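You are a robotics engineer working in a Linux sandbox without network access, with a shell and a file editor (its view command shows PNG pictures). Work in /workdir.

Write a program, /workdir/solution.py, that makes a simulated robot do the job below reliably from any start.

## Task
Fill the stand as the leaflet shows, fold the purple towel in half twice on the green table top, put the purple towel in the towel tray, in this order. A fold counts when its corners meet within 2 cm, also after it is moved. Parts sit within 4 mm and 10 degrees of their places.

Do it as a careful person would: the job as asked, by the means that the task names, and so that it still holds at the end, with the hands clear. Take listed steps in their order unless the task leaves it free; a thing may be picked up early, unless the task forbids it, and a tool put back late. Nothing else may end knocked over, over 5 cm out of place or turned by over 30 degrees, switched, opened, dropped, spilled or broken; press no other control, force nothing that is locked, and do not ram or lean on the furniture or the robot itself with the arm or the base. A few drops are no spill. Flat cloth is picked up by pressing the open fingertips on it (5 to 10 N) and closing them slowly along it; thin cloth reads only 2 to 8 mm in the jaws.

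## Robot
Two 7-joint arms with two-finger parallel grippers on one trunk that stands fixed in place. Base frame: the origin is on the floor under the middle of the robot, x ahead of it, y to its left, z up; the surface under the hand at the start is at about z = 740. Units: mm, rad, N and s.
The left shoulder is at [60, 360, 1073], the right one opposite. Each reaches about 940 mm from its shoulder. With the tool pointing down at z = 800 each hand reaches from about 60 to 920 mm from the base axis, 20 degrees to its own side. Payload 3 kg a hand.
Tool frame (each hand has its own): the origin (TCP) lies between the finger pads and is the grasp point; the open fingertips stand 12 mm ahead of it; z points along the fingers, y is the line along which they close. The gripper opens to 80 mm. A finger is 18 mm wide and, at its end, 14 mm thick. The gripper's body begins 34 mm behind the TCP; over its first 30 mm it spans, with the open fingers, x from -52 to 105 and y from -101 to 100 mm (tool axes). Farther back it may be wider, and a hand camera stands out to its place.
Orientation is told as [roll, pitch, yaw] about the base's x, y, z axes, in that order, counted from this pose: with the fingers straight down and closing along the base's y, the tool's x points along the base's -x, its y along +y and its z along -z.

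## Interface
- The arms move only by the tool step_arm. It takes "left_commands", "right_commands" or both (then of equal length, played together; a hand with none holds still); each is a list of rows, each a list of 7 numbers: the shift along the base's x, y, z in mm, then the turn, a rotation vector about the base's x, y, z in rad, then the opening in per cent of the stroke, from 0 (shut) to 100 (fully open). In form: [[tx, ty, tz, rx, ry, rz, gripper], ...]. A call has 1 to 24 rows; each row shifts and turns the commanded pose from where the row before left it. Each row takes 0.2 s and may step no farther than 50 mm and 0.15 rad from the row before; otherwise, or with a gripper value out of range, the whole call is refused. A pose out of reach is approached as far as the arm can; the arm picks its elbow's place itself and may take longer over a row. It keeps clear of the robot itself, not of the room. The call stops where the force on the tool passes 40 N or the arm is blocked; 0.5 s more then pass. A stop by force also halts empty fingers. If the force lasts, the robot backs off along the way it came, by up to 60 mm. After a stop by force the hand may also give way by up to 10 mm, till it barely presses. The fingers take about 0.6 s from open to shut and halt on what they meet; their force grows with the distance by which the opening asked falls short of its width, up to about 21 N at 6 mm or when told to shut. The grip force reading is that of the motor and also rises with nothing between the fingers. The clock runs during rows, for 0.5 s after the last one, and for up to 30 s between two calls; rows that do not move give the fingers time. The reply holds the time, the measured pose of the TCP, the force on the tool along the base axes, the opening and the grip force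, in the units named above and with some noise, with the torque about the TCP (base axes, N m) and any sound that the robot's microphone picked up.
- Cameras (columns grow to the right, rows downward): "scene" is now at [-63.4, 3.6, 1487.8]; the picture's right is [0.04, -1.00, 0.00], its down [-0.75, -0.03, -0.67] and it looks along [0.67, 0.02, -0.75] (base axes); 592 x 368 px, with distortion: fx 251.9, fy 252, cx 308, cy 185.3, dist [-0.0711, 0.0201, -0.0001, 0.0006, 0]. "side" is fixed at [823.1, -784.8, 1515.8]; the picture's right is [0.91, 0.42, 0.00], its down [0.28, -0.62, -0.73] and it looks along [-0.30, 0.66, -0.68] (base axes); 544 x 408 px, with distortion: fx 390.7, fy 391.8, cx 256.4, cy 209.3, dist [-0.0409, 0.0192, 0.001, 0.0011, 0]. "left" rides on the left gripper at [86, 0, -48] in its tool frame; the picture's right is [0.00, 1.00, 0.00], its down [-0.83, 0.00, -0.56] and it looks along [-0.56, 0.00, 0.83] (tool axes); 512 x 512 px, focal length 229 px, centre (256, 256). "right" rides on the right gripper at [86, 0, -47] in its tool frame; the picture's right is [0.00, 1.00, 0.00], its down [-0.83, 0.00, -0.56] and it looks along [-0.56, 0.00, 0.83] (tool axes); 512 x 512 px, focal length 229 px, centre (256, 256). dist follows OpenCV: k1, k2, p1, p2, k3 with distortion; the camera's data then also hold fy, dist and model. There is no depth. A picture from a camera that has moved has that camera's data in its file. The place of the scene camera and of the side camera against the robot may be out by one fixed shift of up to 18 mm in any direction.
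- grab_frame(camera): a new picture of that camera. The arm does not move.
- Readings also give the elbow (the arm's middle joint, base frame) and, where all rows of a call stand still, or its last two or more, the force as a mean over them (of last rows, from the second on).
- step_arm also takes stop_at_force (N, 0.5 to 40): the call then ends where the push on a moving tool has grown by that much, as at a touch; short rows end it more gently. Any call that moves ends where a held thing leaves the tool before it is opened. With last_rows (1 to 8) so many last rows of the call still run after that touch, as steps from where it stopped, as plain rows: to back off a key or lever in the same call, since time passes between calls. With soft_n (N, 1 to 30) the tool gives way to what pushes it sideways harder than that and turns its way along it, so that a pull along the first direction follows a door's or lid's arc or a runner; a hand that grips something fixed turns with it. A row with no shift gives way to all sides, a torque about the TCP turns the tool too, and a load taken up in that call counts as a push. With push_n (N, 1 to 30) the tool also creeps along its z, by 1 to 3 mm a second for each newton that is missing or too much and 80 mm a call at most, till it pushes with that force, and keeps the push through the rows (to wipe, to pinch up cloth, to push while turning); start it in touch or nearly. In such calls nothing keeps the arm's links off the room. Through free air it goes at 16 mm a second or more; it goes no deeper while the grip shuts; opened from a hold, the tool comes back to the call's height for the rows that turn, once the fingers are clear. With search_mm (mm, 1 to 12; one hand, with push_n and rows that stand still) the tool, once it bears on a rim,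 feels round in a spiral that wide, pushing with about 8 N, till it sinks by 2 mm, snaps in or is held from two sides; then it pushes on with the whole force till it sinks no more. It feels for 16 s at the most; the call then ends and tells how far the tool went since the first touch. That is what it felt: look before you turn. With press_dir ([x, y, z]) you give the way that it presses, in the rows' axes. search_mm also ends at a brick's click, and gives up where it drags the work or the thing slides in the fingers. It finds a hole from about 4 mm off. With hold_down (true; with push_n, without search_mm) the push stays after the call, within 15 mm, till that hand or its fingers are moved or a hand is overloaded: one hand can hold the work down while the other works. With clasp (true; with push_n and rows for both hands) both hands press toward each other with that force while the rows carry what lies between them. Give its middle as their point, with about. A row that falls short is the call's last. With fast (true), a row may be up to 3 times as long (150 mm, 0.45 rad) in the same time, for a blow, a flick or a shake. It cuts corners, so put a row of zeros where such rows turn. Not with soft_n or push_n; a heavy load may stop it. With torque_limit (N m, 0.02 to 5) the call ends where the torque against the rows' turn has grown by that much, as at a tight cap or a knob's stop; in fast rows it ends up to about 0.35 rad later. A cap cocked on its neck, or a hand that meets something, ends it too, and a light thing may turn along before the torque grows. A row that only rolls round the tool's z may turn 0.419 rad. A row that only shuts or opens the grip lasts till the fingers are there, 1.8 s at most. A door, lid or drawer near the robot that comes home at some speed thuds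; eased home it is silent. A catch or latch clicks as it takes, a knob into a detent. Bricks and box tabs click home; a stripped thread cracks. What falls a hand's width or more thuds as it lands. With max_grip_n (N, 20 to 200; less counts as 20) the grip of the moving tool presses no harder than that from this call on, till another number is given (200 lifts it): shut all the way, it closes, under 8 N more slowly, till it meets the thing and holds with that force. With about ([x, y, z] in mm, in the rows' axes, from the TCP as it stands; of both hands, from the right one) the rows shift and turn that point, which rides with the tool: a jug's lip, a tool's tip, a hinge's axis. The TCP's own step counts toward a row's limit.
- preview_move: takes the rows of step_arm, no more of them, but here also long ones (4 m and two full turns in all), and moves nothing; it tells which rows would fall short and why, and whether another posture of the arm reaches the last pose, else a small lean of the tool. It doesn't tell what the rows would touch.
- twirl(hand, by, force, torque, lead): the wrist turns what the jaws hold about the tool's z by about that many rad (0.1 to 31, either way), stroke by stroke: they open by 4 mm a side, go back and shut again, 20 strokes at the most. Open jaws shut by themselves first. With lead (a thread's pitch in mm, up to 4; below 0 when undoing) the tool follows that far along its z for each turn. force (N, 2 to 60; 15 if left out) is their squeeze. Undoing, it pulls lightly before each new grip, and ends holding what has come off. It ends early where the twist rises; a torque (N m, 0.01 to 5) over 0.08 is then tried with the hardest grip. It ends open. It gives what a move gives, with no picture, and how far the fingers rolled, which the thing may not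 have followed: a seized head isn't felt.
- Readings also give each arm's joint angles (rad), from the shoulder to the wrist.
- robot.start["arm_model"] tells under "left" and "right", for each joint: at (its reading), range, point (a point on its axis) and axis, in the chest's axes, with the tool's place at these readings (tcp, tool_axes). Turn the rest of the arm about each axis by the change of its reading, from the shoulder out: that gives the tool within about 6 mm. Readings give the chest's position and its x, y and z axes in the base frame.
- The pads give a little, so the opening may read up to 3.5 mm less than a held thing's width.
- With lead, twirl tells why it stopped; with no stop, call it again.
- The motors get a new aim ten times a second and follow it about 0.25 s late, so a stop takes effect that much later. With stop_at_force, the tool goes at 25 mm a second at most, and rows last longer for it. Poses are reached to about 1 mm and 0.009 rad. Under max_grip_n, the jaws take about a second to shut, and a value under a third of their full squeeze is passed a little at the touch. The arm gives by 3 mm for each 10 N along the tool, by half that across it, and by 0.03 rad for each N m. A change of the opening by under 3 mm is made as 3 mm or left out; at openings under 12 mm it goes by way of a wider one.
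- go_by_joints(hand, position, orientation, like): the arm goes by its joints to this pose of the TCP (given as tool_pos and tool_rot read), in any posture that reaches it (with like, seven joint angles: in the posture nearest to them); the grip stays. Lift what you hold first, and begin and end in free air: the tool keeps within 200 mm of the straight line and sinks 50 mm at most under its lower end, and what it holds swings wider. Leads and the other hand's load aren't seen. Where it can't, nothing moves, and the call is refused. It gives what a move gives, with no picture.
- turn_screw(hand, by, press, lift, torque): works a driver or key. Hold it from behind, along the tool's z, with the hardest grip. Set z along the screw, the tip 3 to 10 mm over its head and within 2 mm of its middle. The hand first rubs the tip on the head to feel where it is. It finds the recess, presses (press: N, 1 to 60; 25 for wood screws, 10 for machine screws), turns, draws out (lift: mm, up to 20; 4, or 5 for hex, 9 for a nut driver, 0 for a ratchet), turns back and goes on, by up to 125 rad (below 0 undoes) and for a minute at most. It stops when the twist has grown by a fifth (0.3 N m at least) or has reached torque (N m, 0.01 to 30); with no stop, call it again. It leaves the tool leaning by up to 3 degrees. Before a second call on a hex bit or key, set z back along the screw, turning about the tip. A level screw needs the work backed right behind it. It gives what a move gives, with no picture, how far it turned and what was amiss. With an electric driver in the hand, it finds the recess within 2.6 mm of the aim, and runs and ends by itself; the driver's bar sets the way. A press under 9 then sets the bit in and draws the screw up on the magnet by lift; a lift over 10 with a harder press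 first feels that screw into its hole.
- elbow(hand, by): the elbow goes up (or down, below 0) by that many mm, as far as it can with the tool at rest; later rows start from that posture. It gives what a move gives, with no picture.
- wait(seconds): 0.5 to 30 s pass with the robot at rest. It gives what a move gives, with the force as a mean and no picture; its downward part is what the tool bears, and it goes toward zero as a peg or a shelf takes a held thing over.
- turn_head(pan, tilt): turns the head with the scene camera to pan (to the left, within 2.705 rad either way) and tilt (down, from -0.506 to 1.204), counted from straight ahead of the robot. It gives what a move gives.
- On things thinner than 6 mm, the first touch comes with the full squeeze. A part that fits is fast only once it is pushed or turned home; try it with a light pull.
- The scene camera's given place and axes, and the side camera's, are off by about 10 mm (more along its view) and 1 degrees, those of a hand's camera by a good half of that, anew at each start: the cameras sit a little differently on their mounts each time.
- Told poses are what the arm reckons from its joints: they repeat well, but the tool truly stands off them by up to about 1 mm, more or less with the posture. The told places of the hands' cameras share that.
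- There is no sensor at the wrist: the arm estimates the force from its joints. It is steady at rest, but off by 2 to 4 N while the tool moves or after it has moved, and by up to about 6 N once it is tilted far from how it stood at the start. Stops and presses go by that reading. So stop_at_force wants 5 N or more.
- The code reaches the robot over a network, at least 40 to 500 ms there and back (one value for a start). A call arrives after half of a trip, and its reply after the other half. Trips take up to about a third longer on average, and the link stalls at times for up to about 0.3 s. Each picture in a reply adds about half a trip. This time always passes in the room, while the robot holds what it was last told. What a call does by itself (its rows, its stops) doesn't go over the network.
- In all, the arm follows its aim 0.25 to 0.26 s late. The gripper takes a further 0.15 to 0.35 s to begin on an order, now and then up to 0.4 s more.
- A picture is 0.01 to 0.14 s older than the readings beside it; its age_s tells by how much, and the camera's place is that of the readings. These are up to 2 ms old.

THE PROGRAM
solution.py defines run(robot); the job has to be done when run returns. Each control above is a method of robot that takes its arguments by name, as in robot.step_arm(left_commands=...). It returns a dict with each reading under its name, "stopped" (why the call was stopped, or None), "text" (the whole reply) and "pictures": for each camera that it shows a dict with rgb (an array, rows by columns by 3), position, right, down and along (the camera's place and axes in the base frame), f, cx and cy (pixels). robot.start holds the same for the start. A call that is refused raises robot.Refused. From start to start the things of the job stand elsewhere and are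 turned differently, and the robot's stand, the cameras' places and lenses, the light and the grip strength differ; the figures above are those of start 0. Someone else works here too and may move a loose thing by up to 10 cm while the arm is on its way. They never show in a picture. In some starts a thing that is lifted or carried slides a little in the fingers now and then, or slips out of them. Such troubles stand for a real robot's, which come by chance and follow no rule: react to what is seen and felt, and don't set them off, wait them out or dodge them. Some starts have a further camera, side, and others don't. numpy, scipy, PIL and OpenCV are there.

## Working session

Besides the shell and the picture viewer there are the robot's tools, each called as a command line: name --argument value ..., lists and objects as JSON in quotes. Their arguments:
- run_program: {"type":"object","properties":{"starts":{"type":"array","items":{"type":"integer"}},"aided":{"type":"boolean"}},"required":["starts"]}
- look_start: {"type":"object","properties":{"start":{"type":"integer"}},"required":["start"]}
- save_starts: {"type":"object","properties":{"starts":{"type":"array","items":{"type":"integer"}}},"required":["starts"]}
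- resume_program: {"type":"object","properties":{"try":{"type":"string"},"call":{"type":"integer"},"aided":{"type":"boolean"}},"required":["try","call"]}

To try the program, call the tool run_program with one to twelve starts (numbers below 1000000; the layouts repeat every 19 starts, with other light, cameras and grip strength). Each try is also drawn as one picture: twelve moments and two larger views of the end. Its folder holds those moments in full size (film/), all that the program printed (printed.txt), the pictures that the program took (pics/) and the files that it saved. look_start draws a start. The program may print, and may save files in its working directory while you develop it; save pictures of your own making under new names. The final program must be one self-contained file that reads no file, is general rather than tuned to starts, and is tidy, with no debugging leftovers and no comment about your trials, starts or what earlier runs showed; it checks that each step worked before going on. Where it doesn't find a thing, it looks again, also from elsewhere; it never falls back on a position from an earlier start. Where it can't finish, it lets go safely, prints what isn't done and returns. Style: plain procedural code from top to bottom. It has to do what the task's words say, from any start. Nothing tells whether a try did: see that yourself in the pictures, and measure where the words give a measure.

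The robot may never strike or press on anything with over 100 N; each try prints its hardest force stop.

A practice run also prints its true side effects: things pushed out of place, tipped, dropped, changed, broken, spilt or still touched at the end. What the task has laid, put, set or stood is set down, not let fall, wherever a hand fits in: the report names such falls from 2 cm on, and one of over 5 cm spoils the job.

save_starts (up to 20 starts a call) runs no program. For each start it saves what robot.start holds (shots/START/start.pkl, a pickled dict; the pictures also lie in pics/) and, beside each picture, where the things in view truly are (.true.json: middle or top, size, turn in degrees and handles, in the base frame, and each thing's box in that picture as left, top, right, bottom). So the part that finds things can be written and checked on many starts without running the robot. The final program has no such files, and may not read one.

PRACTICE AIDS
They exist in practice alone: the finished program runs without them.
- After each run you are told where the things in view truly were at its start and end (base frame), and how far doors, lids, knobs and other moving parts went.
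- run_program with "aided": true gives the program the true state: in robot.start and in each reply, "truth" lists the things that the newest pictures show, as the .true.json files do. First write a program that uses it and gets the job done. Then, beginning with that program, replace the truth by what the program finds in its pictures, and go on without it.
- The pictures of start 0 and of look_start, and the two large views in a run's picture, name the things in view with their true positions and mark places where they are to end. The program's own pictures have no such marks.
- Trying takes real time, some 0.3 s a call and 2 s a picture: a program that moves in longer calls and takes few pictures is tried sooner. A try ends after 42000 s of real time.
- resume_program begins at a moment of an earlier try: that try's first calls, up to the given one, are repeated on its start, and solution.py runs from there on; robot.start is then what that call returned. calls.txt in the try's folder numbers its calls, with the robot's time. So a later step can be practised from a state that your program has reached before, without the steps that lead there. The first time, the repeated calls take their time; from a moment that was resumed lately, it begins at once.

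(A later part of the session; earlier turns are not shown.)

```bash
cd /workdir && cat src/p3_stand.py
```

```text
# ---------------------------------------------------------------- the table and what is on it

SURVEYS = (((380, 330), (560, 210)), ((340, 480), (480, 300), (640, 200)), ((420, 220), (600, 400)))


def survey(bot, spots):
    """Pictures of the whole table, from both hands."""
    views = []
    for x, y in spots:
        travel(bot, {hand: pose_at((x, y * SIDE[hand]), 1130, 0.0, 0.15) for hand in HANDS}, opening=STROKE)
        views += [look(bot, hand) for hand in HANDS]
    return views


def find_table(views):
    """The lowest and highest x and y of the green top."""
    xs, ys = np.arange(100, 1100, 8), np.arange(-1000, 1000, 8)
    spots = at_height(lattice(xs, ys), TABLE)
    green = np.any([colours_at(view, spots) == GREEN for view in views], axis=0).reshape(len(xs), len(ys))
    green = cv2.morphologyEx(green.astype(np.uint8), cv2.MORPH_OPEN, np.ones((5, 5), np.uint8))
    top = spots[largest_patch(green).ravel(), :2]
    return np.percentile(top, [0.1, 99.9], axis=0) if len(top) else None


def largest_patch(mask):
    count, labels, stats, _ = cv2.connectedComponentsWithStats(mask.astype(np.uint8))
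    return labels == 1 + np.argmax(stats[1:, cv2.CC_STAT_AREA]) if count > 1 else labels > 0


def inside(spots, place, half_x, half_y):
    """Which spots lie in a rectangle about the place."""
    return np.all(np.abs(turned(spots - place[:2], -place[2])) < (half_x, half_y), axis=-1)


def table_spots(scene, spacing, margin=0.0):
    (x0, y0), (x1, y1) = scene.table
    return lattice(np.arange(x0 + margin, x1 - margin, spacing), np.arange(y0 + margin, y1 - margin, spacing))


def open_spots(scene, spacing, margin=0.0):
    """Spots of the table off the stand, the tray and the leaflet."""
    spots = table_spots(scene, spacing, margin)
    behind_edge = placed([150, 0], scene.leaflet.place)
    return spots[~(inside(spots, scene.stand.place, 64 + margin, 98 + margin)
                   | inside(spots, scene.tray.place, 110 + margin, 150 + margin)
                   | inside(spots, np.r_[behind_edge, scene.leaflet.place[2]], 150 + margin, 210 + margin))]


def find_furnishings(scene, views):
    """Note where the table, the stand, the tray and the leaflet are; tells whether all were seen."""
    scene.table = find_table(views)
    if scene.table is None:
        return False
    spots = table_spots(scene, 10)
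    for thing, least, size in ((scene.tray, 0.75, (130, 170)), (scene.stand, 0.7, (70, 100)),
                               (scene.leaflet, 0.7, (0, 0))):
        thing.place, score = find(views, thing.look, spots, 10)
        if score < least:
            return False
        spots = spots[~inside(spots, thing.place, *size)]
    return True


def find_loose_parts(scene, views):
    """Note roughly where the parts are that aren't in the stand yet."""
    for view in views:
        points = table_points(view)
        view.colour[np.any((points < scene.table[0] + 12) | (points > scene.table[1] - 12), axis=-1)] = 0
        for thing in (scene.leaflet, scene.tray):
            hull = placed(thing.hull, thing.place)
            pixels = project(view, hull[(hull - view.origin) @ view.axes[2] > 50])
            if len(pixels):
                cv2.fillConvexPoly(view.colour, cv2.convexHull(pixels.astype(np.int32)), 0)
    spots = open_spots(scene, 6, 10)
    for part in scene.parts:
        if not part.seated:
            place, score = find(views, part.hint, spots, 6)
            part.place = place if score > 0.1 else None
    spots = at_height(open_spots(scene, 12), TABLE + 20)
    colours = np.array([colours_at(view, spots) for view in views])
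    scene.towel = spots[2 * np.sum(colours == PURPLE, axis=0) > np.count_nonzero(colours, axis=0)]


def obstacles(scene, *without):
    """Points on the things that a hand has to keep clear of."""
    hulls = [(thing, thing.hull) for thing in (scene.stand, scene.tray, scene.leaflet)]
    hulls += [(part, part.stance.hull + [0, 0, SEAT_DEPTH * part.seated]) for part in scene.parts]
    return np.vstack([placed(hull, thing.place) for thing, hull in hulls
                      if thing.place is not None and not any(thing is other for other in without)])


def clearance(pose, gap, points):
    """The least distance of the hand from the points; below 0 where they meet."""
    local = (points - pose[:3]) @ tool_axes(pose)
    local[:, 1] = np.abs(local[:, 1])
    boxes = np.array([[(-9, gap / 2, -6), (9, gap / 2 + 16, 12)], [(-11, gap / 2, -34), (11, gap / 2 + 25, -6)],
                      [(-26, -103, -110), (26, 103, -34)], [(-54, -19, -100), (110, 19, -42)],
                      [(-46, -98, -156), (46, 98, -100)], [(-70, -70, -280), (70, 70, -150)]])
    beyond = np.maximum(boxes[:, :1] - local, local - boxes[:, 1:])
    return (np.linalg.norm(np.maximum(beyond, 0), axis=2) + np.minimum(beyond.max(axis=2), 0)).min(initial=np.inf)


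def can_take(hand, pose):
    """Whether the pose lies within the hand's reach and the turn of its wrist."""
    return reach_margin(hand, pose) > 0 and abs(pose[3] - middle_yaw(hand, pose)) < 2.6


def calibration_poses(scene, hand, thing, distance):
    """Free poses from which the hand's camera sees the thing in many ways."""
    target, points = at_height(thing.place[:2], STAND_TOP), obstacles(scene)
    poses = []
    for turn, pitch, nearer in ((1.7, 0.4, 0.92), (0.8, 0.0, 1.0), (0.0, 0.55, 0.83), (-0.8, 0.0, 1.0),
                                (-1.6, 0.55, 0.72), (-2.3, 0.1, 1.0)):
        yaw = middle_yaw(hand, target) + SIDE[hand] * turn
        tries = [viewpoint(target, yaw, pitch * share, distance * (1 + (nearer - 1) * share))
                 for share in (1.0, 0.6, 0.3)]
        poses += [pose for pose in tries if can_take(hand, pose) and clearance(pose, STROKE, points) > 35
                  and pose[2] > TRAVEL - 10][:1]
    return poses


def calibrate_cameras(bot, scene):
    """Calibrate the left camera on the stand and the right one on the tray."""
    targets = {"left": (scene.stand, 240), "right": (scene.tray, 340)}
    poses = {hand: calibration_poses(scene, hand, *target) for hand, target in targets.items()}
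    views = {hand: [] for hand in targets}
    while any(poses.values()):
        goals = {hand: poses[hand].pop() for hand in poses if poses[hand]}
        travel(bot, goals, level=TABLE + 190)
        for hand in goals:
            views[hand].append(look(bot, hand))
    return all([calibrate(bot, views[hand], thing) for hand, (thing, _) in targets.items()])


def look_round(bot, scene):
    """Find everything on the table and calibrate the cameras."""
    for spots in SURVEYS:
        views = survey(bot, spots)
        if find_furnishings(scene, views):
            if calibrate_cameras(bot, scene):
                views = [correct_view(view, bot.mount_error[view.hand]) for view in views]
                scene.table = find_table(views)
                scene.leaflet.place = find(views, LEAFLET.look, spots_round(scene.leaflet.place, 30, 5), 5)[0]
                find_loose_parts(scene, views)
                return
    raise Unfinished("the stand, the tray and the leaflet were not all found")


# ---------------------------------------------------------------- filling the stand

SEAT_DEPTH = STAND_FLOOR - TABLE
CARRY_LIFT = 96.0
LEANS = (0.0, 0.14, -0.14, 0.28, -0.28, 0.52, -0.52)
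STAND_UP_LEAN = -0.35


def seat_of(scene, part):
    return np.r_[placed(part.seat, scene.stand.place), scene.stand.place[2]]


def note_place(scene, thing, place):
    """Note a thing's new place; the parts in the stand go with it."""
    thing.place = place
    for part in scene.parts:
        if part.seated:
            part.place = seat_of(scene, part)


def is_round(part):
    return len(part.stance.look.turns) == 1


def rate_holds(place, turns, grip, gap, points):
    """The poses of the hand with this grip on a part at the place, turned in these ways, the best first.

    A grip is the hand's turn against the part, its lean, its offset and its height over the table.
    """
    grip_turn, lean, offset, height = grip
    points = points[np.linalg.norm(points[:, :2] - place[:2], axis=1) < 330]
    holds = []
    for turn in turns:
        yaw = wrist_yaw("left", place, place[2] + turn + grip_turn)
        pose = pose_at(place[:2] + offset * heading(yaw), TABLE + height, yaw, lean)
        if can_take("left", pose) and can_take("left", raised(pose, CARRY_LIFT)):
            room = clearance(pose, gap, points)
            worth = min(room, 8) + 0.2 * min(room, 20) - 0.5 * abs(yaw - middle_yaw("left", pose))
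            if room > 2:
                holds.append(SimpleNamespace(worth=worth, pose=pose, place=place + [0, 0, turn]))
    return sorted(holds, key=lambda hold: -hold.worth)


def free_spot(scene, part):
    """An open place in easy reach of the left hand, turned so that the part is easy to take there."""
    spots = open_spots(scene, 20, 60)
    spots = spots[np.abs(np.linalg.norm(spots - shoulder("left")[:2], axis=1) - 480) < 140]
    points = np.vstack([obstacles(scene, part)[::3], scene.towel])[:, :2]
    room = np.linalg.norm(spots[:, None] - points, axis=2).min(axis=1)
    spot = spots[np.argmax(np.minimum(room, 120) - 0.05 * np.linalg.norm(spots - part.place[:2], axis=1))]
    return np.r_[spot, middle_yaw("left", spot) - part.stance.holds[0][0]]


def plan_moves(scene, part, aim):
    """Ways to "seat" the part, to "stand" it up or to "shift" it to a free spot, the best first."""
    stance, any_turn = part.stance, ALL_ROUND[::2]
    at_pick = np.vstack([obstacles(scene, part), scene.towel])
    at_goal = obstacles(scene, part, scene.stand) if aim == "seat" else at_pick
    goal = seat_of(scene, part) if aim == "seat" else free_spot(scene, part)
    goal_turns = (any_turn if is_round(part) or aim == "stand" else
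                  (0.0, np.pi) if aim == "seat" else np.linspace(-1.3, 1.3, 9))
    plans = []
    for turn, offset, width in stance.holds[:1] if aim == "stand" else stance.holds:
        for lean in (STAND_UP_LEAN,) if aim == "stand" else LEANS:
            height = stance.grip_height + 3 * abs(np.sin(lean))
            grip = (turn, lean, offset, height)
            goal_grip = {"seat": (turn, lean, offset, height + SEAT_DEPTH), "shift": grip,
                         "stand": (turn, lean + np.pi / 2, 0.0, part.upright.grip_height)}[aim]
            picks = rate_holds(part.place, any_turn if is_round(part) else (0.0,), grip,
                               min(width + 24, STROKE), at_pick)
            puts = rate_holds(goal, goal_turns, goal_grip, width + 8, at_goal) if picks else []
            plans += [SimpleNamespace(aim=aim, pick=picks[0].pose, put=put.pose, place=put.place, grip=grip, width=width,
                                      worth=picks[0].worth + put.worth - 12 * abs(lean) - 0.1 * abs(offset))
                      for put in (puts[::3] if aim == "stand" else puts[:1])]
    return sorted(plans, key=lambda plan: -plan.worth)


def choose_move(bot, scene, part):
    """The best move toward the part's seat that the arm can follow."""
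    for aim in ("seat" if part.stance is part.upright else "stand", "shift"):
        for plan in plan_moves(scene, part, aim)[:8]:
            over_pick, over_put = raised(plan.pick, CARRY_LIFT), raised(plan.put, CARRY_LIFT)
            if can_follow(bot, {"left": [over_pick, plan.pick, over_pick, over_put, plan.put]}):
                return plan
    raise Unfinished(f"the {part.name} is out of reach")


def camera_over(target, pose, height):
    """The pose shifted so that the camera is this high straight above the target."""
    return np.r_[target + [0, 0, height] - tool_axes(pose) @ CAMERA_IN_TOOL, pose[3:]]


def measure_part(view, part):
    """Note how and exactly where the part is, near where it was last seen; tells whether it is there."""
    lift = SEAT_DEPTH * part.seated
    for stance in (part.upright,) if part.seated or not part.lying else (part.upright, part.lying):
        place, score = find([view], stance.look, spots_round(part.place, 45, 3), 3, lift)
        if stance.edges:
            place, _, agree = fit_edges(view, stance.edges, place, lift)
            score = score if agree > 0.35 else 0.0
        if score > (0.68 if stance is part.upright else 0.86):
            part.stance, part.place = stance, place
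            return True
    return False


def inspect_part(bot, scene, part):
    """Look at the part from straight above and measure it; tells whether it is there."""
    for _ in range(2):
        target = at_height(part.place[:2], TABLE + part.upright.height + SEAT_DEPTH * part.seated)
        points, now = obstacles(scene), tool_pose(bot, "left")[3]
        poses = [camera_over(target, pose_at(target, 0, wrist_yaw("left", target, now + turn), pitch), 135)
                 for pitch in (0.0, 0.3) for turn in (0, 0.6, -0.6, 1.2, -1.2, 2.0, -2.0, 3.0)]
        poses = [at_level(pose, max(pose[2], TRAVEL - 25)) for pose in poses]
        poses = [pose for pose in poses if can_take("left", pose) and clearance(pose, STROKE, points) > 15]
        if not (poses and travel(bot, {"left": poses[0]}, opening=STROKE) and measure_part(look(bot, "left"), part)):
            return False
        if np.linalg.norm(part.place[:2] - target[:2]) < 15:
            break
    return True


def locate_part(bot, scene, part):
    """Find the part anew and measure it."""
    for spots in ((), *SURVEYS):
        if spots:
            find_loose_parts(scene, survey(bot, spots))
            park(bot, ["right"])
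        if part.place is not None and inspect_part(bot, scene, part):
            return
    raise Unfinished(f"the {part.name} was not found")


def settle(bot, hand, pose):
    """Bring the hand to the pose as exactly as it goes."""
    for _ in range(2):
        if not arrived(bot, hand, pose, 0.7):
            move(bot, {hand: pose})


def holds(bot, plan):
    return abs(finger_gap(bot, "left") - plan.width + 1.5) < 5


def let_go(bot, plan):
    set_fingers(bot, ["left"], [plan.width + 8] * 2)
    pose = tool_pose(bot, "left")
    move(bot, {"left": at_level(pose, max(pose[2], TRAVEL))}, step=30)


def pick_part(bot, part, plan):
    """Take the part, if it still is where it was measured, and lift it."""
    above = at_level(plan.pick, TABLE + part.stance.height + 25)
    if not travel(bot, {"left": above}, opening=min(plan.width + 24, STROKE)):
        return False
    scores = likeness([look(bot, "left")], part.stance.look, spots_round(part.place, 21, 3), part.place[2])
    if scores[len(scores) // 2] < max(0.5, 0.7 * scores.max()):
        return False
    if move(bot, {"left": plan.pick}, stop_at_force=9):
        settle(bot, "left", plan.pick)
        set_fingers(bot, ["left"], [plan.width + 4, 0], max_grip_n=20)
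        if holds(bot, plan):
            move(bot, {"left": raised(plan.pick, CARRY_LIFT)}, step=30)
    if not holds(bot, plan) or bot.opening["left"]:
        let_go(bot, plan)
        return False
    return True


def measure_stand(bot, scene, pose):
    """Look at the stand with the hand turned and raised as in the pose; tells whether it is there."""
    over = at_level(camera_over(at_height(scene.stand.place[:2], STAND_TOP), pose, 0), pose[2])
    over[:2] -= 45 * heading(pose[3])
    points = obstacles(scene)
    for share in (1.0, 0.7, 0.4, 0.0):
        goal = pose + share * (over - pose)
        if can_take("left", goal) and clearance(goal, STROKE, points) > 10:
            break
    move(bot, {"left": goal}, step=30)
    view = look(bot, "left")
    for reach in (0, 130):
        place = find([view], STAND.look, spots_round(scene.stand.place, reach, 8), 8)[0] if reach else scene.stand.place
        place, _, agree = fit_edges(view, STAND.edges, place)
        if agree > 0.25:
            note_place(scene, scene.stand, place)
            return True
    return False


def insert_part(bot, scene, plan):
    """Carry the held part to its seat and set it in; tells whether it went down into it."""
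    planned_for = scene.stand.place
    if not (measure_stand(bot, scene, raised(plan.put, CARRY_LIFT - SEAT_DEPTH)) and holds(bot, plan)):
        return False
    home = plan.put + [0, 0, 0, near_angle(scene.stand.place[2] - planned_for[2], 0.0), 0, 0]
    home[:2] = placed(turned(plan.put[:2] - planned_for[:2], -planned_for[2]), scene.stand.place)
    over_rim = raised(home, STAND_TOP - STAND_FLOOR + 17)
    move(bot, {"left": [raised(home, CARRY_LIFT - SEAT_DEPTH), over_rim]}, step=25)
    if not holds(bot, plan):
        return False
    settle(bot, "left", over_rim)
    move(bot, {"left": raised(home, -1)}, step=4, stop_at_force=6)
    if holds(bot, plan) and tool_pose(bot, "left")[2] > home[2] + 4:
        send(bot, {"left": [[0.0] * 7] * 4}, push_n=7, search_mm=5)
    return tool_pose(bot, "left")[2] < home[2] + 11


def set_down(bot, plan, pose):
    """Carry the held part to the pose on the table and leave it there."""
    now = tool_pose(bot, "left")
    level = max(now[2], pose[2] + CARRY_LIFT)
    if move(bot, {"left": [at_level(now, level), at_level(pose, level), raised(pose, 25)]}, step=25):
        move(bot, {"left": raised(pose, -4)}, step=5, stop_at_force=6)
    let_go(bot, plan)


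def sits_in_stand(bot, scene, part):
    """Look whether the part sits in its place; before a second look the stand is measured anew."""
    for again in (False, True):
        if again:
            measure_stand(bot, scene, at_level(tool_pose(bot, "left"), TABLE + 150))
        part.place, part.stance, part.seated = seat_of(scene, part), part.upright, True
        if inspect_part(bot, scene, part) and np.linalg.norm(part.place[:2] - seat_of(scene, part)[:2]) < 4:
            return True
    part.seated = False
    return False


def seat_part(bot, scene, part):
    """Put one part in its place in the stand and see that it sits there."""
    for _ in range(8):
        locate_part(bot, scene, part)
        plan = choose_move(bot, scene, part)
        if not pick_part(bot, part, plan):
            continue
        if plan.aim != "seat":
            set_down(bot, plan, plan.put)
            part.place = plan.place
        elif insert_part(bot, scene, plan):
            let_go(bot, plan)
            if sits_in_stand(bot, scene, part):
                return
        elif holds(bot, plan):
            aside = rate_holds(free_spot(scene, part), ALL_ROUND, plan.grip, plan.width + 8, obstacles(scene, part))
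            set_down(bot, plan, aside[0].pose if aside else plan.pick)
            part.place = aside[0].place if aside else part.place
        else:
            let_go(bot, plan)
            part.place = None
    raise Unfinished(f"the {part.name} is not in the stand")


def fill_stand(bot, scene):
    """Seat the parts in their order; those seated before are looked at once more."""
    park(bot, ["right"])
    for part in scene.parts:
        if not (part.seated and sits_in_stand(bot, scene, part)):
            seat_part(bot, scene, part)
```

```bash
cd /workdir && cat src/p4_spread.py
```

```text
# ---------------------------------------------------------------- seeing the towel

TOWEL_LENGTH, TOWEL_WIDTH = 457.0, 274.0
DIAGONAL = float(np.hypot(TOWEL_LENGTH, TOWEL_WIDTH))
STRIP, PACKET = (136.0, 453.0), (138.0, 228.0)
CELL = 2.0
SPACING = 3.0


def sample(view, layer, points):
    """A layer of the view toward the points; not a number where they are out of sight."""
    pixels = project(view, points)
    values = map_coordinates(layer, [pixels[..., 1], pixels[..., 0]], order=1, mode="nearest")
    return np.where(in_sight(view, pixels), values, np.nan)


def even_outline(points):
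    """A closed line as evenly spaced points, counterclockwise."""
    points = gaussian_filter1d(points, 1.0, axis=0, mode="wrap")
    points = points if cv2.contourArea(points.astype(np.float32), True) > 0 else points[::-1]
    points = np.vstack([points, points[:1]])
    lengths = np.r_[0, np.cumsum(np.linalg.norm(np.diff(points, axis=0), axis=1))]
    marks = np.arange(0, lengths[-1], SPACING)
    return np.c_[np.interp(marks, lengths, points[:, 0]), np.interp(marks, lengths, points[:, 1])]


def fit_line(points):
    """The direction of the best line, from the first point to the last, and the scatter about it."""
    _, spread, directions = np.linalg.svd(points - points.mean(axis=0))
    return directions[0] * np.sign(directions[0] @ (points[-1] - points[0])), spread[1] / np.sqrt(len(points))


def outline_corners(outline, cloth):
    """Where the outline juts out: the tip, its angle and legs, the way inward and how unlike a flat corner it is."""
    back, ahead = np.roll(outline, 12, axis=0) - outline, np.roll(outline, -12, axis=0) - outline
    angles = (np.arctan2(back[:, 1], back[:, 0]) - np.arctan2(ahead[:, 1], ahead[:, 0])) % (2 * np.pi)
    corners = []
    for index in np.flatnonzero((angles == minimum_filter1d(angles, 21, mode="wrap")) & (angles < 2.4)):
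        legs, scatter = zip(*(fit_line(np.take(outline, index + way * np.arange(3, 24), axis=0, mode="wrap"))
                              for way in (1, -1)))
        near = cloth[np.linalg.norm(cloth - outline[index], axis=1) < 60]
        corners.append(SimpleNamespace(tip=outline[index], angle=angles[index], legs=legs,
                                       inward=unit(near.mean(axis=0) - outline[index]),
                                       flaw=abs(legs[0] @ legs[1]) / 0.3 + max(scatter) / 3))
    return corners


def towel_shape(scene, views, z=TABLE + 4):
    """What the views show of the towel from above, at this height; None where they show none."""
    (x0, y0), (x1, y1) = scene.table
    xs, ys = np.arange(x0 - 40, x1, CELL), np.arange(y0, y1, CELL)
    cells = lattice(xs, ys).reshape(len(xs), len(ys), 2)
    tint = np.fmin.reduce([sample(view, view.tone[..., :2].min(axis=2), at_height(cells, z)) for view in views])
    patch = binary_fill_holes(largest_patch(tint > 0.24))
    if patch.sum() * CELL ** 2 < 5000:
        return None
    fine = cv2.resize(patch.astype(np.uint8) * 255, None, fx=4, fy=4, interpolation=cv2.INTER_LINEAR) > 127
    border = max(cv2.findContours(fine.astype(np.uint8), cv2.RETR_EXTERNAL, cv2.CHAIN_APPROX_NONE)[0], key=len)
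    outline = even_outline(cells[0, 0] + CELL * (border[::4, 0, ::-1] - 1.5) / 4)
    cloth = cells[patch]
    place, half = best_rectangle(outline)
    return SimpleNamespace(views=views, outline=outline, cloth=cloth, middle=cloth.mean(axis=0), place=place,
                           size=2 * half, area=len(cloth) * CELL ** 2, corners=outline_corners(outline, cloth),
                           whole=np.isfinite(tint[binary_dilation(patch)]).all())


def best_rectangle(outline):
    """The rectangle that fits the outline: its place, with y along its length, and its half sizes."""
    middle, sizes, degrees = cv2.minAreaRect(outline.astype(np.float32))
    yaw = near_angle(np.radians(degrees) + (np.pi / 2 if sizes[0] > sizes[1] else 0), 0.0, np.pi)
    fit = least_squares(lambda v: np.max(np.abs(turned(outline - v[:2], -v[2])) - v[3:], axis=1),
                        [*middle, yaw, min(sizes) / 2, max(sizes) / 2], loss="soft_l1", x_scale=[1, 1, 0.01, 1, 1])
    return fit.x[:3], fit.x[3:]


def rectangle_corners(towel):
    """The outline's four corners: near and far at its right end, near and far at its left end."""
    corners = []
    for along, across in lattice([-1, 1], [-1, 1]):
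        index = np.argmax(towel.outline @ turned((across, along), towel.place[2]))
        legs = [np.take(towel.outline, index + way * np.arange(3, 12), axis=0, mode="wrap") for way in (1, -1)]
        local = [turned(leg - towel.place[:2], -towel.place[2]) for leg in legs]
        side, end = local if along * across < 0 else local[::-1]
        corners.append(placed((side[:, 0].mean(), end[:, 1].mean()), towel.place))
    return np.reshape(corners, (2, 2, 2))


def raggedness(towel):
    """How far the outline and its rectangle lie from each other at the worst."""
    local, half = turned(towel.outline - towel.place[:2], -towel.place[2]), towel.size / 2
    at_corners = np.linalg.norm(local - lattice([-1, 1], [-1, 1])[:, None] * half, axis=2).min(axis=1)
    return max(np.abs(np.max(np.abs(local) - half, axis=1)).max(), at_corners.max())


def lies_flat(towel):
    return np.abs(towel.size - (TOWEL_WIDTH, TOWEL_LENGTH)).max() < 10 and raggedness(towel) < 12


def edge_share(towel, start, end):
    """The share of the line between two points along which an edge of the cloth shows."""
    across = np.arange(-20, 21, 2.0)[:, None] * heading(bearing(end - start) + np.pi / 2)
    probes = at_height(np.linspace(start, end, 36)[3:-3, None] + across, TABLE + 8)
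    values = np.array([sample(view, view.tone[..., 2], probes) for view in towel.views])
    return np.mean(np.any(np.abs(values[..., 2:] - values[..., :-2]) > 0.07, axis=(0, 2)))


def within_reach(hand, pose):
    """The pose, shifted toward the shoulder or away from it as far as the arm needs."""
    for _ in range(40):
        outward = pose[:2] - shoulder(hand)[:2]
        if reach_margin(hand, pose) < 10:
            pose = shifted(pose, 10 * unit(outward) * np.sign(400 - np.linalg.norm(outward)))
    return pose


def see_towel(bot, scene, z=TABLE + 4):
    """Look at the towel from above with both hands."""
    views = []
    for shift in (0, 0, -120, 120):
        middle = scene.towel[:, :2].mean(axis=0) if len(scene.towel) else np.array([520.0, -50.0])
        spots = {hand: middle + (60 + shift, 170 * SIDE[hand]) for hand in HANDS}
        travel(bot, {hand: within_reach(hand, pose_at(spots[hand], 1110, 0.0, 0.3)) for hand in HANDS}, opening=STROKE)
        views += [look(bot, hand) for hand in HANDS]
        towel = towel_shape(scene, views, z)
        scene.towel = at_height(towel.cloth[::40], TABLE + 10) if towel else np.zeros((0, 3))
        if towel and towel.whole:
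            follow_furnishings(scene, views)
            return towel
    raise Unfinished("the towel was not found")


def follow_furnishings(scene, views):
    """Note where the views show that the tray or the stand has been moved."""
    for thing in (scene.tray, scene.stand):
        if likeness(views, thing.look, thing.place[None, :2], thing.place[2])[0] < 0.7:
            place, score = find(views, thing.look, spots_round(thing.place, 120, 10), 10)
            if score > 0.8:
                note_place(scene, thing, place)


# ---------------------------------------------------------------- handling cloth

LAYER = 5.0
TOUCH = TABLE + 15
PINCH_GAP = 42.0
FOLD_GAP = 48.0
HEM = PINCH_GAP / 2 + 10
INSET = 22.0
DRAG = 55.0
LEAN = 0.28


def holding(bot):
    """The hands that have cloth between their shut fingers."""
    return [hand for hand in HANDS if not bot.opening[hand] and finger_gap(bot, hand) > 1.2]


def pinch(bot, poses, gap=PINCH_GAP):
    """Press the open fingertips on the cloth and close them along it."""
    if travel(bot, {hand: raised(pose, 25) for hand, pose in poses.items()}, opening=gap):
        move(bot, poses, step=5, stop_at_force=7, max_grip_n=200)
        set_fingers(bot, poses, [gap] * 5, push_n=8)
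        set_fingers(bot, poses, [*np.arange(gap - 3.6, 5, -3.6), 0], push_n=8)
        set_fingers(bot, poses, [0])


def take_hold(bot, scene, poses, inward):
    """Pinch with each hand, going farther inward where it gets no cloth; tells whether all hold some."""
    points = obstacles(scene)
    for deeper, wider, turn in ((0, 0, 0.0), (10, 8, 0.0), (22, 16, 0.5)):
        tries = {hand: shifted(pose, deeper * inward[hand]) + [0, 0, 0, turn * SIDE[hand], 0, 0]
                 for hand, pose in poses.items() if hand not in holding(bot)}
        if tries and hands_fit(tries, points, 5, PINCH_GAP + wider):
            pinch(bot, tries, PINCH_GAP + wider)
            move(bot, {hand: raised(tool_pose(bot, hand), 15) for hand in tries})
    return set(poses) <= set(holding(bot))


def release(bot, hands, forward=np.zeros(2), gap=PINCH_GAP):
    """Open the fingers, with the rear one staying in place, and lift them off the cloth."""
    shift = forward * (gap / 2 - 4) / 4
    send(bot, {hand: [[*map(float, shift), 0, 0, 0, 0, 100 * (4 + (gap + 4) * share) / STROKE]
                      for share in (0.25, 0.5, 0.75, 1.0)] for hand in hands})
    poses = {hand: tool_pose(bot, hand) for hand in hands}
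    backs = {hand: pose - np.r_[25 * tool_axes(pose)[:, 2], 0, 0, 0] for hand, pose in poses.items()}
    move(bot, {hand: [back, at_level(back, max(back[2], TRAVEL))] for hand, back in backs.items()}, step=30)


def drape_way(end, forward, hang):
    """The poses that lay cloth, which hangs this far down from the hand, by drawing it forward to the end."""
    run = hang + DRAG - (end[2] - TABLE)
    stations = ((run + 55, hang + 24), (run, hang), (run - 60, hang - 25), (run - 110, hang - 60))
    return [at_level(shifted(end, -back * forward), TABLE + height) for back, height in stations] + [end]


def edge_poses(mat, across, span, z):
    """Both hands on a line along the mat, closing across it, with their cameras outward."""
    return {hand: pose_at(placed((across, SIDE[hand] * span / 2), mat), z, mat[2] - SIDE[hand] * np.pi / 2, LEAN)
            for hand in HANDS}


def hands_fit(poses, points, room, gap=PINCH_GAP):
    return all(can_take(hand, pose) and clearance(pose, gap, points) > room for hand, pose in poses.items())


def choose_mat(scene, near_length, far_length):
    """The place for a towel of these lengths along its near and its far side, with y along them."""
    points = obstacles(scene)
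    plan_view = points[np.unique(np.round(points[:, :2] / 12), axis=0, return_index=True)[1], :2]
    half = TOWEL_WIDTH / 2
    corners = np.array([(-half, near_length / 2), (-half, -near_length / 2), (half, far_length / 2), (half, -far_length / 2)])
    front = scene.table[0, 0]

    def rate(spots, yaw):
        local = turned(plan_view, -yaw) - turned(spots, -yaw)[:, None]
        length = (near_length + far_length) / 2 + (far_length - near_length) * local[..., 0] / TOWEL_WIDTH
        room = np.maximum(np.abs(local[..., 0]) - half, np.abs(local[..., 1]) - length / 2).min(axis=1)
        room = np.minimum(room, spots[:, 0] + turned(corners, yaw)[:, 0].min() - front)
        worth = np.minimum(room, 35) - 20 * abs(yaw) - 0.03 * np.linalg.norm(spots - (front + 190, 0), axis=1)
        return [(value, np.r_[spot, yaw]) for value, spot in zip(worth, spots)]

    def workable(mat):
        lines = (HEM - half, 0, half - HEM) if near_length == far_length else (HEM - half,)
        return all(hands_fit(edge_poses(mat, across, near_length - 2 * INSET, TOUCH), points, 12) for across in lines)

    def best(options):
        return next((mat for _, mat in sorted(options, key=lambda option: -option[0])[:1500] if workable(mat)), None)

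    spots = lattice(np.arange(front + 130, 760, 15), np.arange(-210, 211, 15))
    rough = best([option for yaw in np.radians(np.arange(-30, 31, 10)) for option in rate(spots, yaw)])
    if rough is None:
        raise Unfinished("there is no room to spread the towel")
    return best([option for turn in (-0.09, 0, 0.09) for option in rate(spots_round(rough, 24, 3), rough[2] + turn)])


# ---------------------------------------------------------------- spreading the towel

def span_of(bot):
    return np.linalg.norm(tool_pose(bot, "left")[:3] - tool_pose(bot, "right")[:3])


def lay_between_hands(bot, mat, lead, longest):
    """Draw the towel taut between both hands, hanging free, and lay it down forward (lead 1) or backward (-1)."""
    forward, hang, across = lead * heading(mat[2]), TOWEL_WIDTH - HEM + 12, lead * (TOWEL_WIDTH / 2 - HEM)

    def ways(span):
        return {hand: [within_reach(hand, pose) for pose in drape_way(end, forward, hang)]
                for hand, end in edge_poses(mat, across, span, TOUCH + 3).items()}

    def starts(span):
        return {hand: way[0] for hand, way in ways(span).items()}

    poses = {hand: tool_pose(bot, hand) for hand in HANDS}
    move(bot, {hand: [at_level((3 * poses[hand] + start) / 4, max(poses[hand][2], TABLE + 170)), start]
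               for hand, start in starts(min(span_of(bot), longest) - 8).items()}, step=30)
    taut = len(holding(bot)) < 2 or not move(bot, starts(longest), step=2.5, stop_at_force=6)
    move(bot, ways(span_of(bot) - 8 * taut), step=22)
    release(bot, HANDS, forward)


def corner_pose(scene, hand, spot, yaw, turns=(0, 0.3, -0.3, 0.6, -0.6)):
    """A pose to pinch at the spot with about this yaw that keeps clear of other things; None if there is none."""
    points = obstacles(scene)
    tries = [pose_at(spot, TOUCH, wrist_yaw(hand, spot, yaw + turn), lean) for turn in turns for lean in (LEAN, 0.0)]
    return next((pose for pose in tries if hands_fit({hand: pose}, points, 10)), None)


def tip_pose(scene, hand, corner):
    """A pose to pinch across a corner, if it can be with the camera toward the tip."""
    return corner_pose(scene, hand, corner.tip + 40 * corner.inward, bearing(corner.inward),
                       (0, 0.4, -0.4, 0.8, -0.8, np.pi, np.pi + 0.5, np.pi - 0.5))


def plan_edges(scene, towel):
    """Pairs of corners that look like the ends of a long edge, the best first, with the poses to pinch them."""
    plans = []
    for right, left in permutations(towel.corners, 2):
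        chord = left.tip - right.tip
        distance, along = np.linalg.norm(chord), unit(chord)
        flat = [corner for corner, way in ((right, along), (left, -along))
                if corner.flaw < 1.4 and max(leg @ way for leg in corner.legs) > 0.97]
        if not (flat and along[1] > 0.55 and -75 < distance - TOWEL_LENGTH < 25):
            continue
        forward = turned(along, -np.pi / 2)
        lead = -np.sign(flat[0].inward @ forward)
        corners, poses = {"left": left, "right": right}, {}
        for hand, corner in corners.items():
            square = -SIDE[hand] * INSET * along - lead * HEM * forward
            spot = corner.tip + (square if corner.flaw < 1.4 else 40 * corner.inward)
            poses[hand] = corner_pose(scene, hand, spot, bearing(-SIDE[hand] * along))
        if all(pose is not None for pose in poses.values()):
            worth = 3 * edge_share(towel, right.tip, left.tip) + len(flat) - abs(distance - TOWEL_LENGTH) / 60
            plans.append(SimpleNamespace(worth=worth, poses=poses, lead=lead,
                                         inward={hand: corner.inward for hand, corner in corners.items()}))
    return sorted(plans, key=lambda plan: -plan.worth)


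def take_corner(bot, scene, towel):
    """Pinch the likeliest true corner with one hand; returns that hand, or None."""
    for corner in sorted(towel.corners, key=lambda c: 70 * c.angle + 30 * min(c.flaw, 2)
                         - np.linalg.norm(c.tip - towel.middle)):
        for hand in HANDS if corner.tip[1] > 60 else HANDS[::-1]:
            pose = tip_pose(scene, hand, corner)
            if pose is not None:
                park(bot, [OTHER[hand]])
                return hand if take_hold(bot, scene, {hand: pose}, {hand: corner.inward}) else None
    raise Unfinished("no corner of the towel is in reach")


def take_lowest_tip(bot, scene, mat, hand):
    """Hang the towel from the hand, trail its lowest tip onto the table and pinch that with the other hand."""
    other, now = OTHER[hand], tool_pose(bot, hand)
    forward = SIDE[hand] * heading(mat[2] + np.pi / 2)
    end = pose_at(mat[:2] + 130 * forward, TABLE + 290, mat[2] - SIDE[hand] * np.pi / 2)
    way = np.array(drape_way(end, forward, DIAGONAL - 25))
    way += within_reach(hand, way[0]) - way[0]
    move(bot, {hand: [raised(now, 80), at_level((now + way[0]) / 2, TABLE + 400), way[0]]}, step=30)
    move(bot, {hand: way[1:]}, step=22)
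    over_tip = pose_at(way[-1, :2] - 280 * forward, TABLE + 220, wrist_yaw(other, mat, end[3] + np.pi))
    if hand not in holding(bot) or not travel(bot, {other: within_reach(other, over_tip)}, opening=STROKE):
        return False
    lying = towel_shape(scene, [look(bot, other)], TABLE + 8)
    tips = [corner for corner in lying.corners if (way[-1, :2] - corner.tip) @ forward > 60] if lying else []
    for corner in sorted(tips, key=lambda corner: corner.tip @ forward + 25 * corner.angle):
        pose = tip_pose(scene, other, corner)
        if pose is not None:
            return take_hold(bot, scene, {other: pose}, {other: corner.inward})
    return False


def give_up_hold(bot):
    """Lower what the hands still hold onto the table and open them."""
    for hand in HANDS:
        if not bot.opening[hand]:
            if hand in holding(bot):
                now = tool_pose(bot, hand)
                upright = pose_at(now[:2], now[2], now[3])
                move(bot, {hand: [upright, at_level(upright, TABLE + 130)]} if now[2] > TABLE + 130 else {hand: upright})
                move(bot, {hand: at_level(upright, min(now[2], TABLE + 50))}, step=5, stop_at_force=7)
            release(bot, [hand])


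def hem_poses(towel):
    """Both hands on the middles of the flat towel's short hems."""
    right, left = rectangle_corners(towel).mean(axis=1)
    line = np.r_[(right + left) / 2, bearing(left - right) - np.pi / 2]
    return edge_poses(line, 0, np.linalg.norm(left - right) - 2 * INSET, TOUCH)


def spread_towel(bot, scene):
    """Lift and lay the towel by its corners until it lies flat, with room to fold it.

    Held by two opposite corners it comes to lie folded along the diagonal, which shows the ends of a long edge.
    Held by those it comes to lie open.
    """
    best_area, idle = 0.0, 0
    for _ in range(14):
        towel = see_towel(bot, scene)
        if lies_flat(towel) and hands_fit(hem_poses(towel), obstacles(scene), 4, FOLD_GAP):
            return towel
        idle = 0 if towel.area > 1.05 * best_area else idle + 1
        best_area = max(best_area, towel.area)
        plans = plan_edges(scene, towel) if idle < 3 else []
        if plans:
            mat = choose_mat(scene, TOWEL_LENGTH, TOWEL_LENGTH)
            if take_hold(bot, scene, plans[0].poses, plans[0].inward):
                lay_between_hands(bot, mat, plans[0].lead, TOWEL_LENGTH - 2 * INSET)
        else:
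            mat, best_area = choose_mat(scene, DIAGONAL, DIAGONAL - 140), 0.0
            hand = take_corner(bot, scene, towel)
            if hand and take_lowest_tip(bot, scene, mat, hand):
                lay_between_hands(bot, mat, -1, DIAGONAL - 70)
        give_up_hold(bot)
        scene.towel = at_height(mat[None, :2], TABLE)
    raise Unfinished("the towel could not be spread")
```

```bash
cd /workdir && cat src/p5_fold.py src/p9_run.py src/dev.py src/exp.py; cut -c1-300 src/state.py
```

```text
# ---------------------------------------------------------------- folding the towel

CROSS_OFFSET = 3.0
TRAY_ROLL = 0.0


def folds_shown(towel):
    """How often the towel lies folded in half with its layers even; 0 for any other shape."""
    for folds, size in ((1, STRIP), (2, PACKET)):
        if np.all(np.abs(towel.size - size) < (9, 14)) and raggedness(towel) < 18:
            return folds
    return 0


def layered_ways(ends, forward, hang, roll, last_roll=0.6):
    """Ways that lay hanging layers down evenly: the hands roll against the bend that would stagger them."""
    ways = {hand: np.array(drape_way(end, forward, hang)) for hand, end in ends.items()}
    for way in ways.values():
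        rolls = np.minimum((way[:, 2] - TABLE) / 82, [roll] * 4 + [last_roll])
        way[:, 5] = -np.sign(heading(way[0, 3] + np.pi / 2) @ forward) * rolls
        way[0, 2] += 8
    return ways


def way_forward(ways):
    way = next(iter(ways.values()))
    return unit(way[-1, :2] - way[0, :2])


def choose_lay(bot, scene, options, gap):
    """The first pair of picks and ways that the hands can follow clear of other things, or None."""
    points = obstacles(scene)
    for picks, ways in options:
        opened = {hand: shifted(way[-1], (gap / 2 - 4) * way_forward(ways)) for hand, way in ways.items()}
        if hands_fit(opened, points, 3, gap + 8) and all(hands_fit({hand: pose}, points, 5, 20)
                                                         for hand in ways for pose in ways[hand]):
            park(bot, set(HANDS) - set(ways))
            if can_follow(bot, {hand: [picks[hand], at_level(picks[hand], way[0, 2]), *way] for hand, way in ways.items()}):
                return picks, ways
    return None


def lay_layers(bot, scene, ways, gap):
    """Lift what the hands hold until it hangs free, lay it down along the ways and let go."""
    lifts = {hand: [at_level(tool_pose(bot, hand), way[0, 2] + 10), way[0]] for hand, way in ways.items()}
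    if set(ways) <= set(holding(bot)) and move(bot, lifts, step=25):
        move(bot, {hand: way[1:] for hand, way in ways.items()}, step=20)
        scene.crease_side = way_forward(ways)
        scene.towel = np.array([at_height((way[2, :2] + way[-1, :2]) / 2, TABLE) for way in ways.values()])
        if all(arrived(bot, hand, way[-1], 10) for hand, way in ways.items()):
            release(bot, ways, scene.crease_side, gap)


def fold_lengthwise(bot, scene, towel):
    """Lift the towel by the middles of its short hems, so that its halves hang side by side, and lay it down."""
    mat, picks = choose_mat(scene, TOWEL_LENGTH, TOWEL_LENGTH), hem_poses(towel)
    span = np.linalg.norm(picks["left"][:2] - picks["right"][:2]) + 2
    options = ((picks, layered_ways(edge_poses(mat, lead * across, span, TABLE + 40), lead * heading(mat[2]), 128, roll))
               for roll in (1.1, 0.8, 0.4) for across in (53, 25) for lead in (-1, 1))
    plan = choose_lay(bot, scene, options, PINCH_GAP)
    if plan:
        pinch(bot, picks, FOLD_GAP)
        lay_layers(bot, scene, plan[1], PINCH_GAP)
    return bool(plan)


def crease_poses(place, side):
    """The right hand across the crease of the folded towel, with the outer finger on the table beyond it."""
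    yaw = bearing(side) - np.pi / 2
    spot = place[:2] + (PACKET[1] / 2 - 29) * side
    return [pose_at(spot, TABLE + 24, wrist_yaw("right", spot, yaw + turn), 0.0, roll)
            for turn, roll in ((0.0, -0.2), (np.pi, 0.2))[::1 if side[1] > 0 else -1]]


def fold_crosswise(bot, scene, strip):
    """Lift the strip by its middle, so that its halves hang side by side, and lay it down."""
    points, along = obstacles(scene), heading(strip.place[2] + np.pi / 2)
    options = []
    for roll in (1.1, 0.8, 0.4):
        for hand, lead in (("right", 1), ("left", -1), ("right", -1), ("left", 1)):
            forward = lead * along
            pick = pose_at(strip.place[:2] - CROSS_OFFSET * forward, TOUCH + LAYER, strip.place[2])
            end = pose_at(strip.place[:2] + 65 * forward, TABLE + 50, strip.place[2])
            if hands_fit({hand: pick}, points, 5, STROKE) and reach_margin("right", at_level(end, TABLE + 24)) > 40:
                options.append(({hand: pick}, layered_ways({hand: end}, forward, 210, roll)))
    plan = choose_lay(bot, scene, options, 72)
    if plan:
        pinch(bot, plan[0], STROKE - 2)
        lay_layers(bot, scene, plan[1], 72)
    return bool(plan)


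# ---------------------------------------------------------------- putting the towel in the tray

def tray_options(scene, picks, side):
    """Picks, and ways that lay the towel along the tray with the same face up."""
    along = heading(scene.tray.place[2] + np.pi / 2)
    for last_roll in (0.55, 0.3):
        for pick in picks:
            for forward in sorted((along, -along), key=lambda way: way[0]):
                spot = scene.tray.place[:2] + 64 * forward
                end = pose_at(spot, TRAY_FLOOR + 48, wrist_yaw("right", spot, pick[3] + bearing(forward) - bearing(side)))
                yield {"right": pick}, layered_ways({"right": end}, forward, 207, TRAY_ROLL, last_roll)


def watch_tray(bot, scene):
    """Let the left hand look where the tray is."""
    post = viewpoint(at_height(scene.tray.place[:2], TABLE), -1.35, -0.55, 660)
    travel(bot, {"left": within_reach("left", post)})
    follow_furnishings(scene, [look(bot, "left")])


def carry_to_tray(bot, scene, packet):
    """Take all four layers at the crease and lay them in the tray."""
    side = heading(near_angle(packet.place[2] + np.pi / 2, bearing(scene.crease_side), np.pi))
    place = packet.place[:2] + (packet.size[1] - PACKET[1]) / 2 * side
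    picks = [pose for pose in crease_poses(place, side) if hands_fit({"right": pose}, obstacles(scene), 5, 70)]
    plan = choose_lay(bot, scene, tray_options(scene, picks, side), 44)
    if not plan:
        return False
    picks, ways = plan
    pinch(bot, picks, 70)
    now, start = tool_pose(bot, "right"), ways["right"][0]
    hanging = pose_at(now[:2] - 110 * side, start[2] + 40, now[3])
    over_tray = pose_at(start[:2], hanging[2], start[3])
    if holding(bot) and move(bot, {"right": [raised(now, 60), hanging, over_tray]}, step=24):
        planned_for = scene.tray.place
        watch_tray(bot, scene)
        if scene.tray.place is not planned_for:
            plan = choose_lay(bot, scene, tray_options(scene, [over_tray], way_forward(ways)), 44)
        if plan:
            lay_layers(bot, scene, plan[1], 44)
    return True


def lies_in_tray(scene, towel):
    return inside(towel.outline, scene.tray.place, 110, 150).all()


def fold_and_stow(bot, scene):
    """Take the next step with the towel and look at it, until it lies folded twice in the tray."""
    folds = 0
    for _ in range(16):
        towel = towel if folds else spread_towel(bot, scene)
        tried = (fold_lengthwise, fold_crosswise, carry_to_tray)[folds](bot, scene, towel)
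        give_up_hold(bot)
        towel = see_towel(bot, scene, TABLE + (7, 12, 16)[folds])
        folds = min(folds_shown(towel), folds + 1) if tried else 0
        if folds == 2 and lies_in_tray(scene, towel):
            return
    raise Unfinished("the towel does not lie folded in the tray")


# ---------------------------------------------------------------- the job

def begin(robot):
    bot = SimpleNamespace(robot=robot, reply=robot.start, opening={hand: STROKE for hand in HANDS},
                          table_tone={hand: np.array([-0.13, -0.23, 4.87]) for hand in HANDS},
                          mount_error={hand: np.zeros(6) for hand in HANDS})
    scene = SimpleNamespace(table=None, stand=STAND, tray=TRAY, leaflet=LEAFLET, parts=leaflet_parts(),
                            towel=np.zeros((0, 3)), crease_side=None)
    for part in scene.parts:
        part.place, part.stance, part.seated = None, part.upright, False
    return bot, scene


def run(robot):
    bot, scene = begin(robot)
    steps = [(look_round, "finding the things"), (fill_stand, "filling the stand"),
             (fold_and_stow, "folding the towel and putting it in the tray"), (fill_stand, "a last look at the stand")]
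    try:
        while steps:
            steps[0][0](bot, scene)
            steps.pop(0)
    except (Unfinished, robot.Refused) as trouble:
        print(f"Stopped: {trouble}. Not done: {'; '.join(name for _, name in steps)}.")
        give_up_hold(bot)
    park(bot, HANDS)


# ======== dev tail
import os as _os, time as _time, pickle as _pickle, traceback as _tb, functools as _ft
np.set_printoptions(precision=2, suppress=True, linewidth=200)
_D = dict(t0=_time.time(), t=0.0, pics=[], truth={}, depth=0, n=0)
_TRY, _START = (int(v) for v in _os.path.basename(_os.getcwd()).split('_start')) if '_start' in _os.getcwd() else (0, 0)
def log(*a):
    with open("log.txt", "a") as f: print(f"[{_D['n']}] {_D['t']:.0f}/{_time.time()-_D['t0']:.0f}", "  " * _D['depth'], *a, file=f)
def _truth(r):
    for x in r.get('truth') or []:
        if 'centre' in x or x['name'] not in _D['truth']: _D['truth'][x['name']] = x
class _Proxy:
    def __init__(s, r): s._r = r; s.start = r.start; s.Refused = r.Refused; _truth(r.start); _D['t'] = r.start['t']
    def __getattr__(s, name):
        def call(**k):
            _D['n'] += 1
            if _D['t'] > globals().get('_CAP', 1e9): raise RuntimeError('time cap')
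            try: r = getattr(s._r, name)(**k)
            except s._r.Refused as e:
                log('REFUSED', name, str(e)[:200]); raise
            _truth(r); _D['t'] = r.get('t', _D['t'])
            if name == 'grab_frame':
                _D['pics'].append(dict(hand=k['camera'], pic=r['pictures'][k['camera']], truth=r.get('truth'), n=_D['n'], gap=_D.get('gap', {}).get(k['camera'], 80),
                                       reply={a:b for a,b in _D['bot'].reply.items() if a not in ('pictures','truth','arm_model')}, mount=_D['bot'].mount_error.get(k['camera']) if 'bot' in _D else None))
                log('pic', len(_D['pics']) - 1, k['camera'])
            elif name == 'preview_move':
                if 'short' in r['text']: log('preview', r['text'][:220])
            else:
                _D['gap'] = {h: r[h + '_finger_gap'] for h in HANDS}
                hs = [h for h in HANDS if h + '_commands' in k or k.get('hand') == h]
                extra = {a: b for a, b in k.items() if 'commands' not in a and name == 'step_arm'}
                log('.', name if name != 'step_arm' else len(k[hs[0] + '_commands']), extra or '', *[f"{h[0]} {r[h+'_tool_pos']} {np.array(r[h+'_tool_rot'])[::-1]} F{r[h+'_contact_force']} g{r[h+'_finger_gap']}" for h in hs], ('STOP ' + r['stopped'][:150]) if r.get('stopped') else '',
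                    *[l[:200] for l in r['text'].split('\n') if 'sound' in l.lower() or 'search' in l.lower() or 'heard' in l.lower()])
            return r
        return call
def _short(v):
    if isinstance(v, SimpleNamespace):
        if hasattr(v, 'name'): return v.name
        if hasattr(v, 'robot') or hasattr(v, 'parts') or hasattr(v, 'rgb') or hasattr(v, 'points') or hasattr(v, 'cloth'): return ''
        return '{' + ' '.join(f'{a}={_short(b)}' for a, b in vars(v).items()) + '}'
    if isinstance(v, np.ndarray): return str(v) if v.size <= 12 else f'<{v.shape}>'
    if isinstance(v, (list, tuple)): return '(' + ' '.join(_short(x) for x in v[:6]) + ')'
    if isinstance(v, dict): return '{' + ' '.join(f'{a}:{_short(b)}' for a, b in v.items()) + '}'
    if isinstance(v, float): return f'{v:.2f}'
    return str(v)
def _trace(*names):
    for name in names:
        if name not in globals(): continue
        def wrap(f, name=name):
            def g(*a, **k):
                log('>', name, *[_short(x) for x in a]); _D['depth'] += 1
                try: r = f(*a, **k)
                finally: _D['depth'] -= 1
                log('<', name, _short(r)); return r
            return g
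        globals()[name] = wrap(globals()[name])
def _result(*names):
    for name in names:
        if name not in globals(): continue
        def wrap(f, name=name):
            def g(*a, **k):
                t = _time.process_time(); r = f(*a, **k); log('=', name, _short(r), f'{_time.process_time()-t:.1f}s'); return r
            return g
        globals()[name] = wrap(globals()[name])
_NAMES = {'stand': 'guest stand', 'tray': 'towel tray', 'beaker': 'guest beaker', 'shampoo': 'small shampoo bottle', 'bath foam': 'small bath foam bottle', 'lotion': 'small lotion bottle', 'soap': 'guest soap'}
def _check(name, things):
    f = globals()[name]
    def g(*a, **k):
        r = f(*a, **k)
        for th in things(*a):
            t = _D['truth'].get(_NAMES.get(th.name))
            if t and th.place is not None: log('   err', th.name, th.place[:2] - t['centre'][:2], round(float(np.degrees(near_angle(th.place[2] - np.radians(t['yaw']), 0, np.pi))), 1), 'z', t['foot_top_z'], 'tilt', t['tilt'])
        return r
    globals()[name] = g
_check('look_round', lambda b, s: [s.stand, s.tray, *s.parts]); _check('inspect_part', lambda b, s, p: [p]); _check('measure_stand', lambda b, s, p: [s.stand])
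def _towel():
    t = _D['truth'].get('purple towel')
    if t: log('   TOWEL', [[int(v) for v in c] for c in t['own_corners']], 'open', t['lies_open'], 'top', t['top_z'])
_shape = towel_shape
def towel_shape(*a, **k):
    r = _shape(*a, **k); _towel()
    if r:
        log('   seen', round(r.area), [(c.tip.round().astype(int).tolist(), round(float(c.angle), 1), round(float(c.flaw), 1)) for c in r.corners])
        log('   rect', r.place, r.size, round(float(raggedness(r)), 1))
    return r
_trace('spread_towel', 'pinch', 'take_hold', 'lay_between_hands', 'take_corner', 'take_lowest_tip', 'release', 'fold_lengthwise', 'fold_crosswise', 'carry_to_tray', 'lay_layers', 'give_up_hold', 'watch_tray')
_result('folds_shown', 'lies_in_tray', 'sits_in_stand', 'choose_mat', 'plan_edges', 'edge_share', 'note_place')
_trace('look_round', 'seat_part', 'pick_part', 'insert_part', 'set_down', 'inspect_part', 'straighten')
_result('find', 'fit_edges', 'calibrate', 'choose_move', 'find_table')
_begin = begin
def begin(robot):
    bot, scene = _begin(robot); _D['bot'], _D['scene'] = bot, scene; return bot, scene
_run = run
def run(robot):
    try: (globals().get('dev_run') or _run)(_Proxy(robot))
    except Exception: log(_tb.format_exc()); print(_tb.format_exc()[-600:])
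    finally:
        log('mount', _D['bot'].mount_error if 'bot' in _D else '')
        _pickle.dump(_D['pics'], open('pics.pkl', 'wb'))

_CAP = 760
TRAY_ROLL = (0.0, 0.3)[_START % 2]
CROSS_OFFSET = (3.0, 5.0)[_START // 2 % 2]
_move = move
def move(bot, ways, *a, **k):
    r = _move(bot, ways, *a, **k)
    held = [h for h in holding(bot) if finger_gap(bot, h) < 19 and h in ways]
    if held:
        bot.robot.grab_frame(camera=held[-1]); _towel()
    return r

_STATE = {
    2: dict(mount={'left': [5.88, -2.26, -5.59, -0.13, -8.3, 11.51], 'right': [3.0, -0.63, 14.47, 1.37, 2.83, -0.39]}, stand=[628.0, 390.0, 0.5934119456780721], tray=[603.0, -534.0, -2.0420352248333655], leaflet=[816.7155694424331, 223.69945696689416, -0.12217304763960302], top=[715.0, -100.0]),
    0: dict(mount={'left': [-5.85, -4.64, -2.16, -2.21, 17.34, -2.26], 'right': [0.26, 0.52, -1.62, -1.27, -3.87, 14.01]}, stand=[617.0, 362.0, -0.6457718232379019], tray=[656.0, -424.0, -1.3439035240356338], leaflet=[788.1819193028667, 125.98229135613784, 0.15707963267948966], top=[715.0, -100.0]),
    10: dict(mount={'left': [-1.31, -1.12, -3.33, 8.96, -12.13, -1.16], 'right': [0.65, 1.06, 3.94, -5.45, 0.89, -3.17]}, stand=[474.0, 355.0, 0.5934119456780721], tray=[478.0, -371.0, -1.7278759594743862], leaflet=[622.1315646635609, 420.9757482006774, 0.05235987755982996], top=[565.0, 0.0]),
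}
def restore(robot):
    bot, scene = begin(robot); S = _STATE[_START]
    bot.mount_error = {h: np.array(v) for h, v in S['mount'].items()}
    bot.opening = {h: (0.0 if finger_gap(bot, h) < 25 else finger_gap(bot, h)) for h in HANDS}
    scene.stand.place, scene.tray.place, scene.leaflet.place = (np.array(S[k], float) for k in ('stand', 'tray', 'leaflet'))
    c = np.array(S['top']); scene.table = np.array([c - [360, 690], c + [360, 690]])
    for p in scene.parts: p.place, p.seated = seat_of(scene, p), True
    return bot, scene
```

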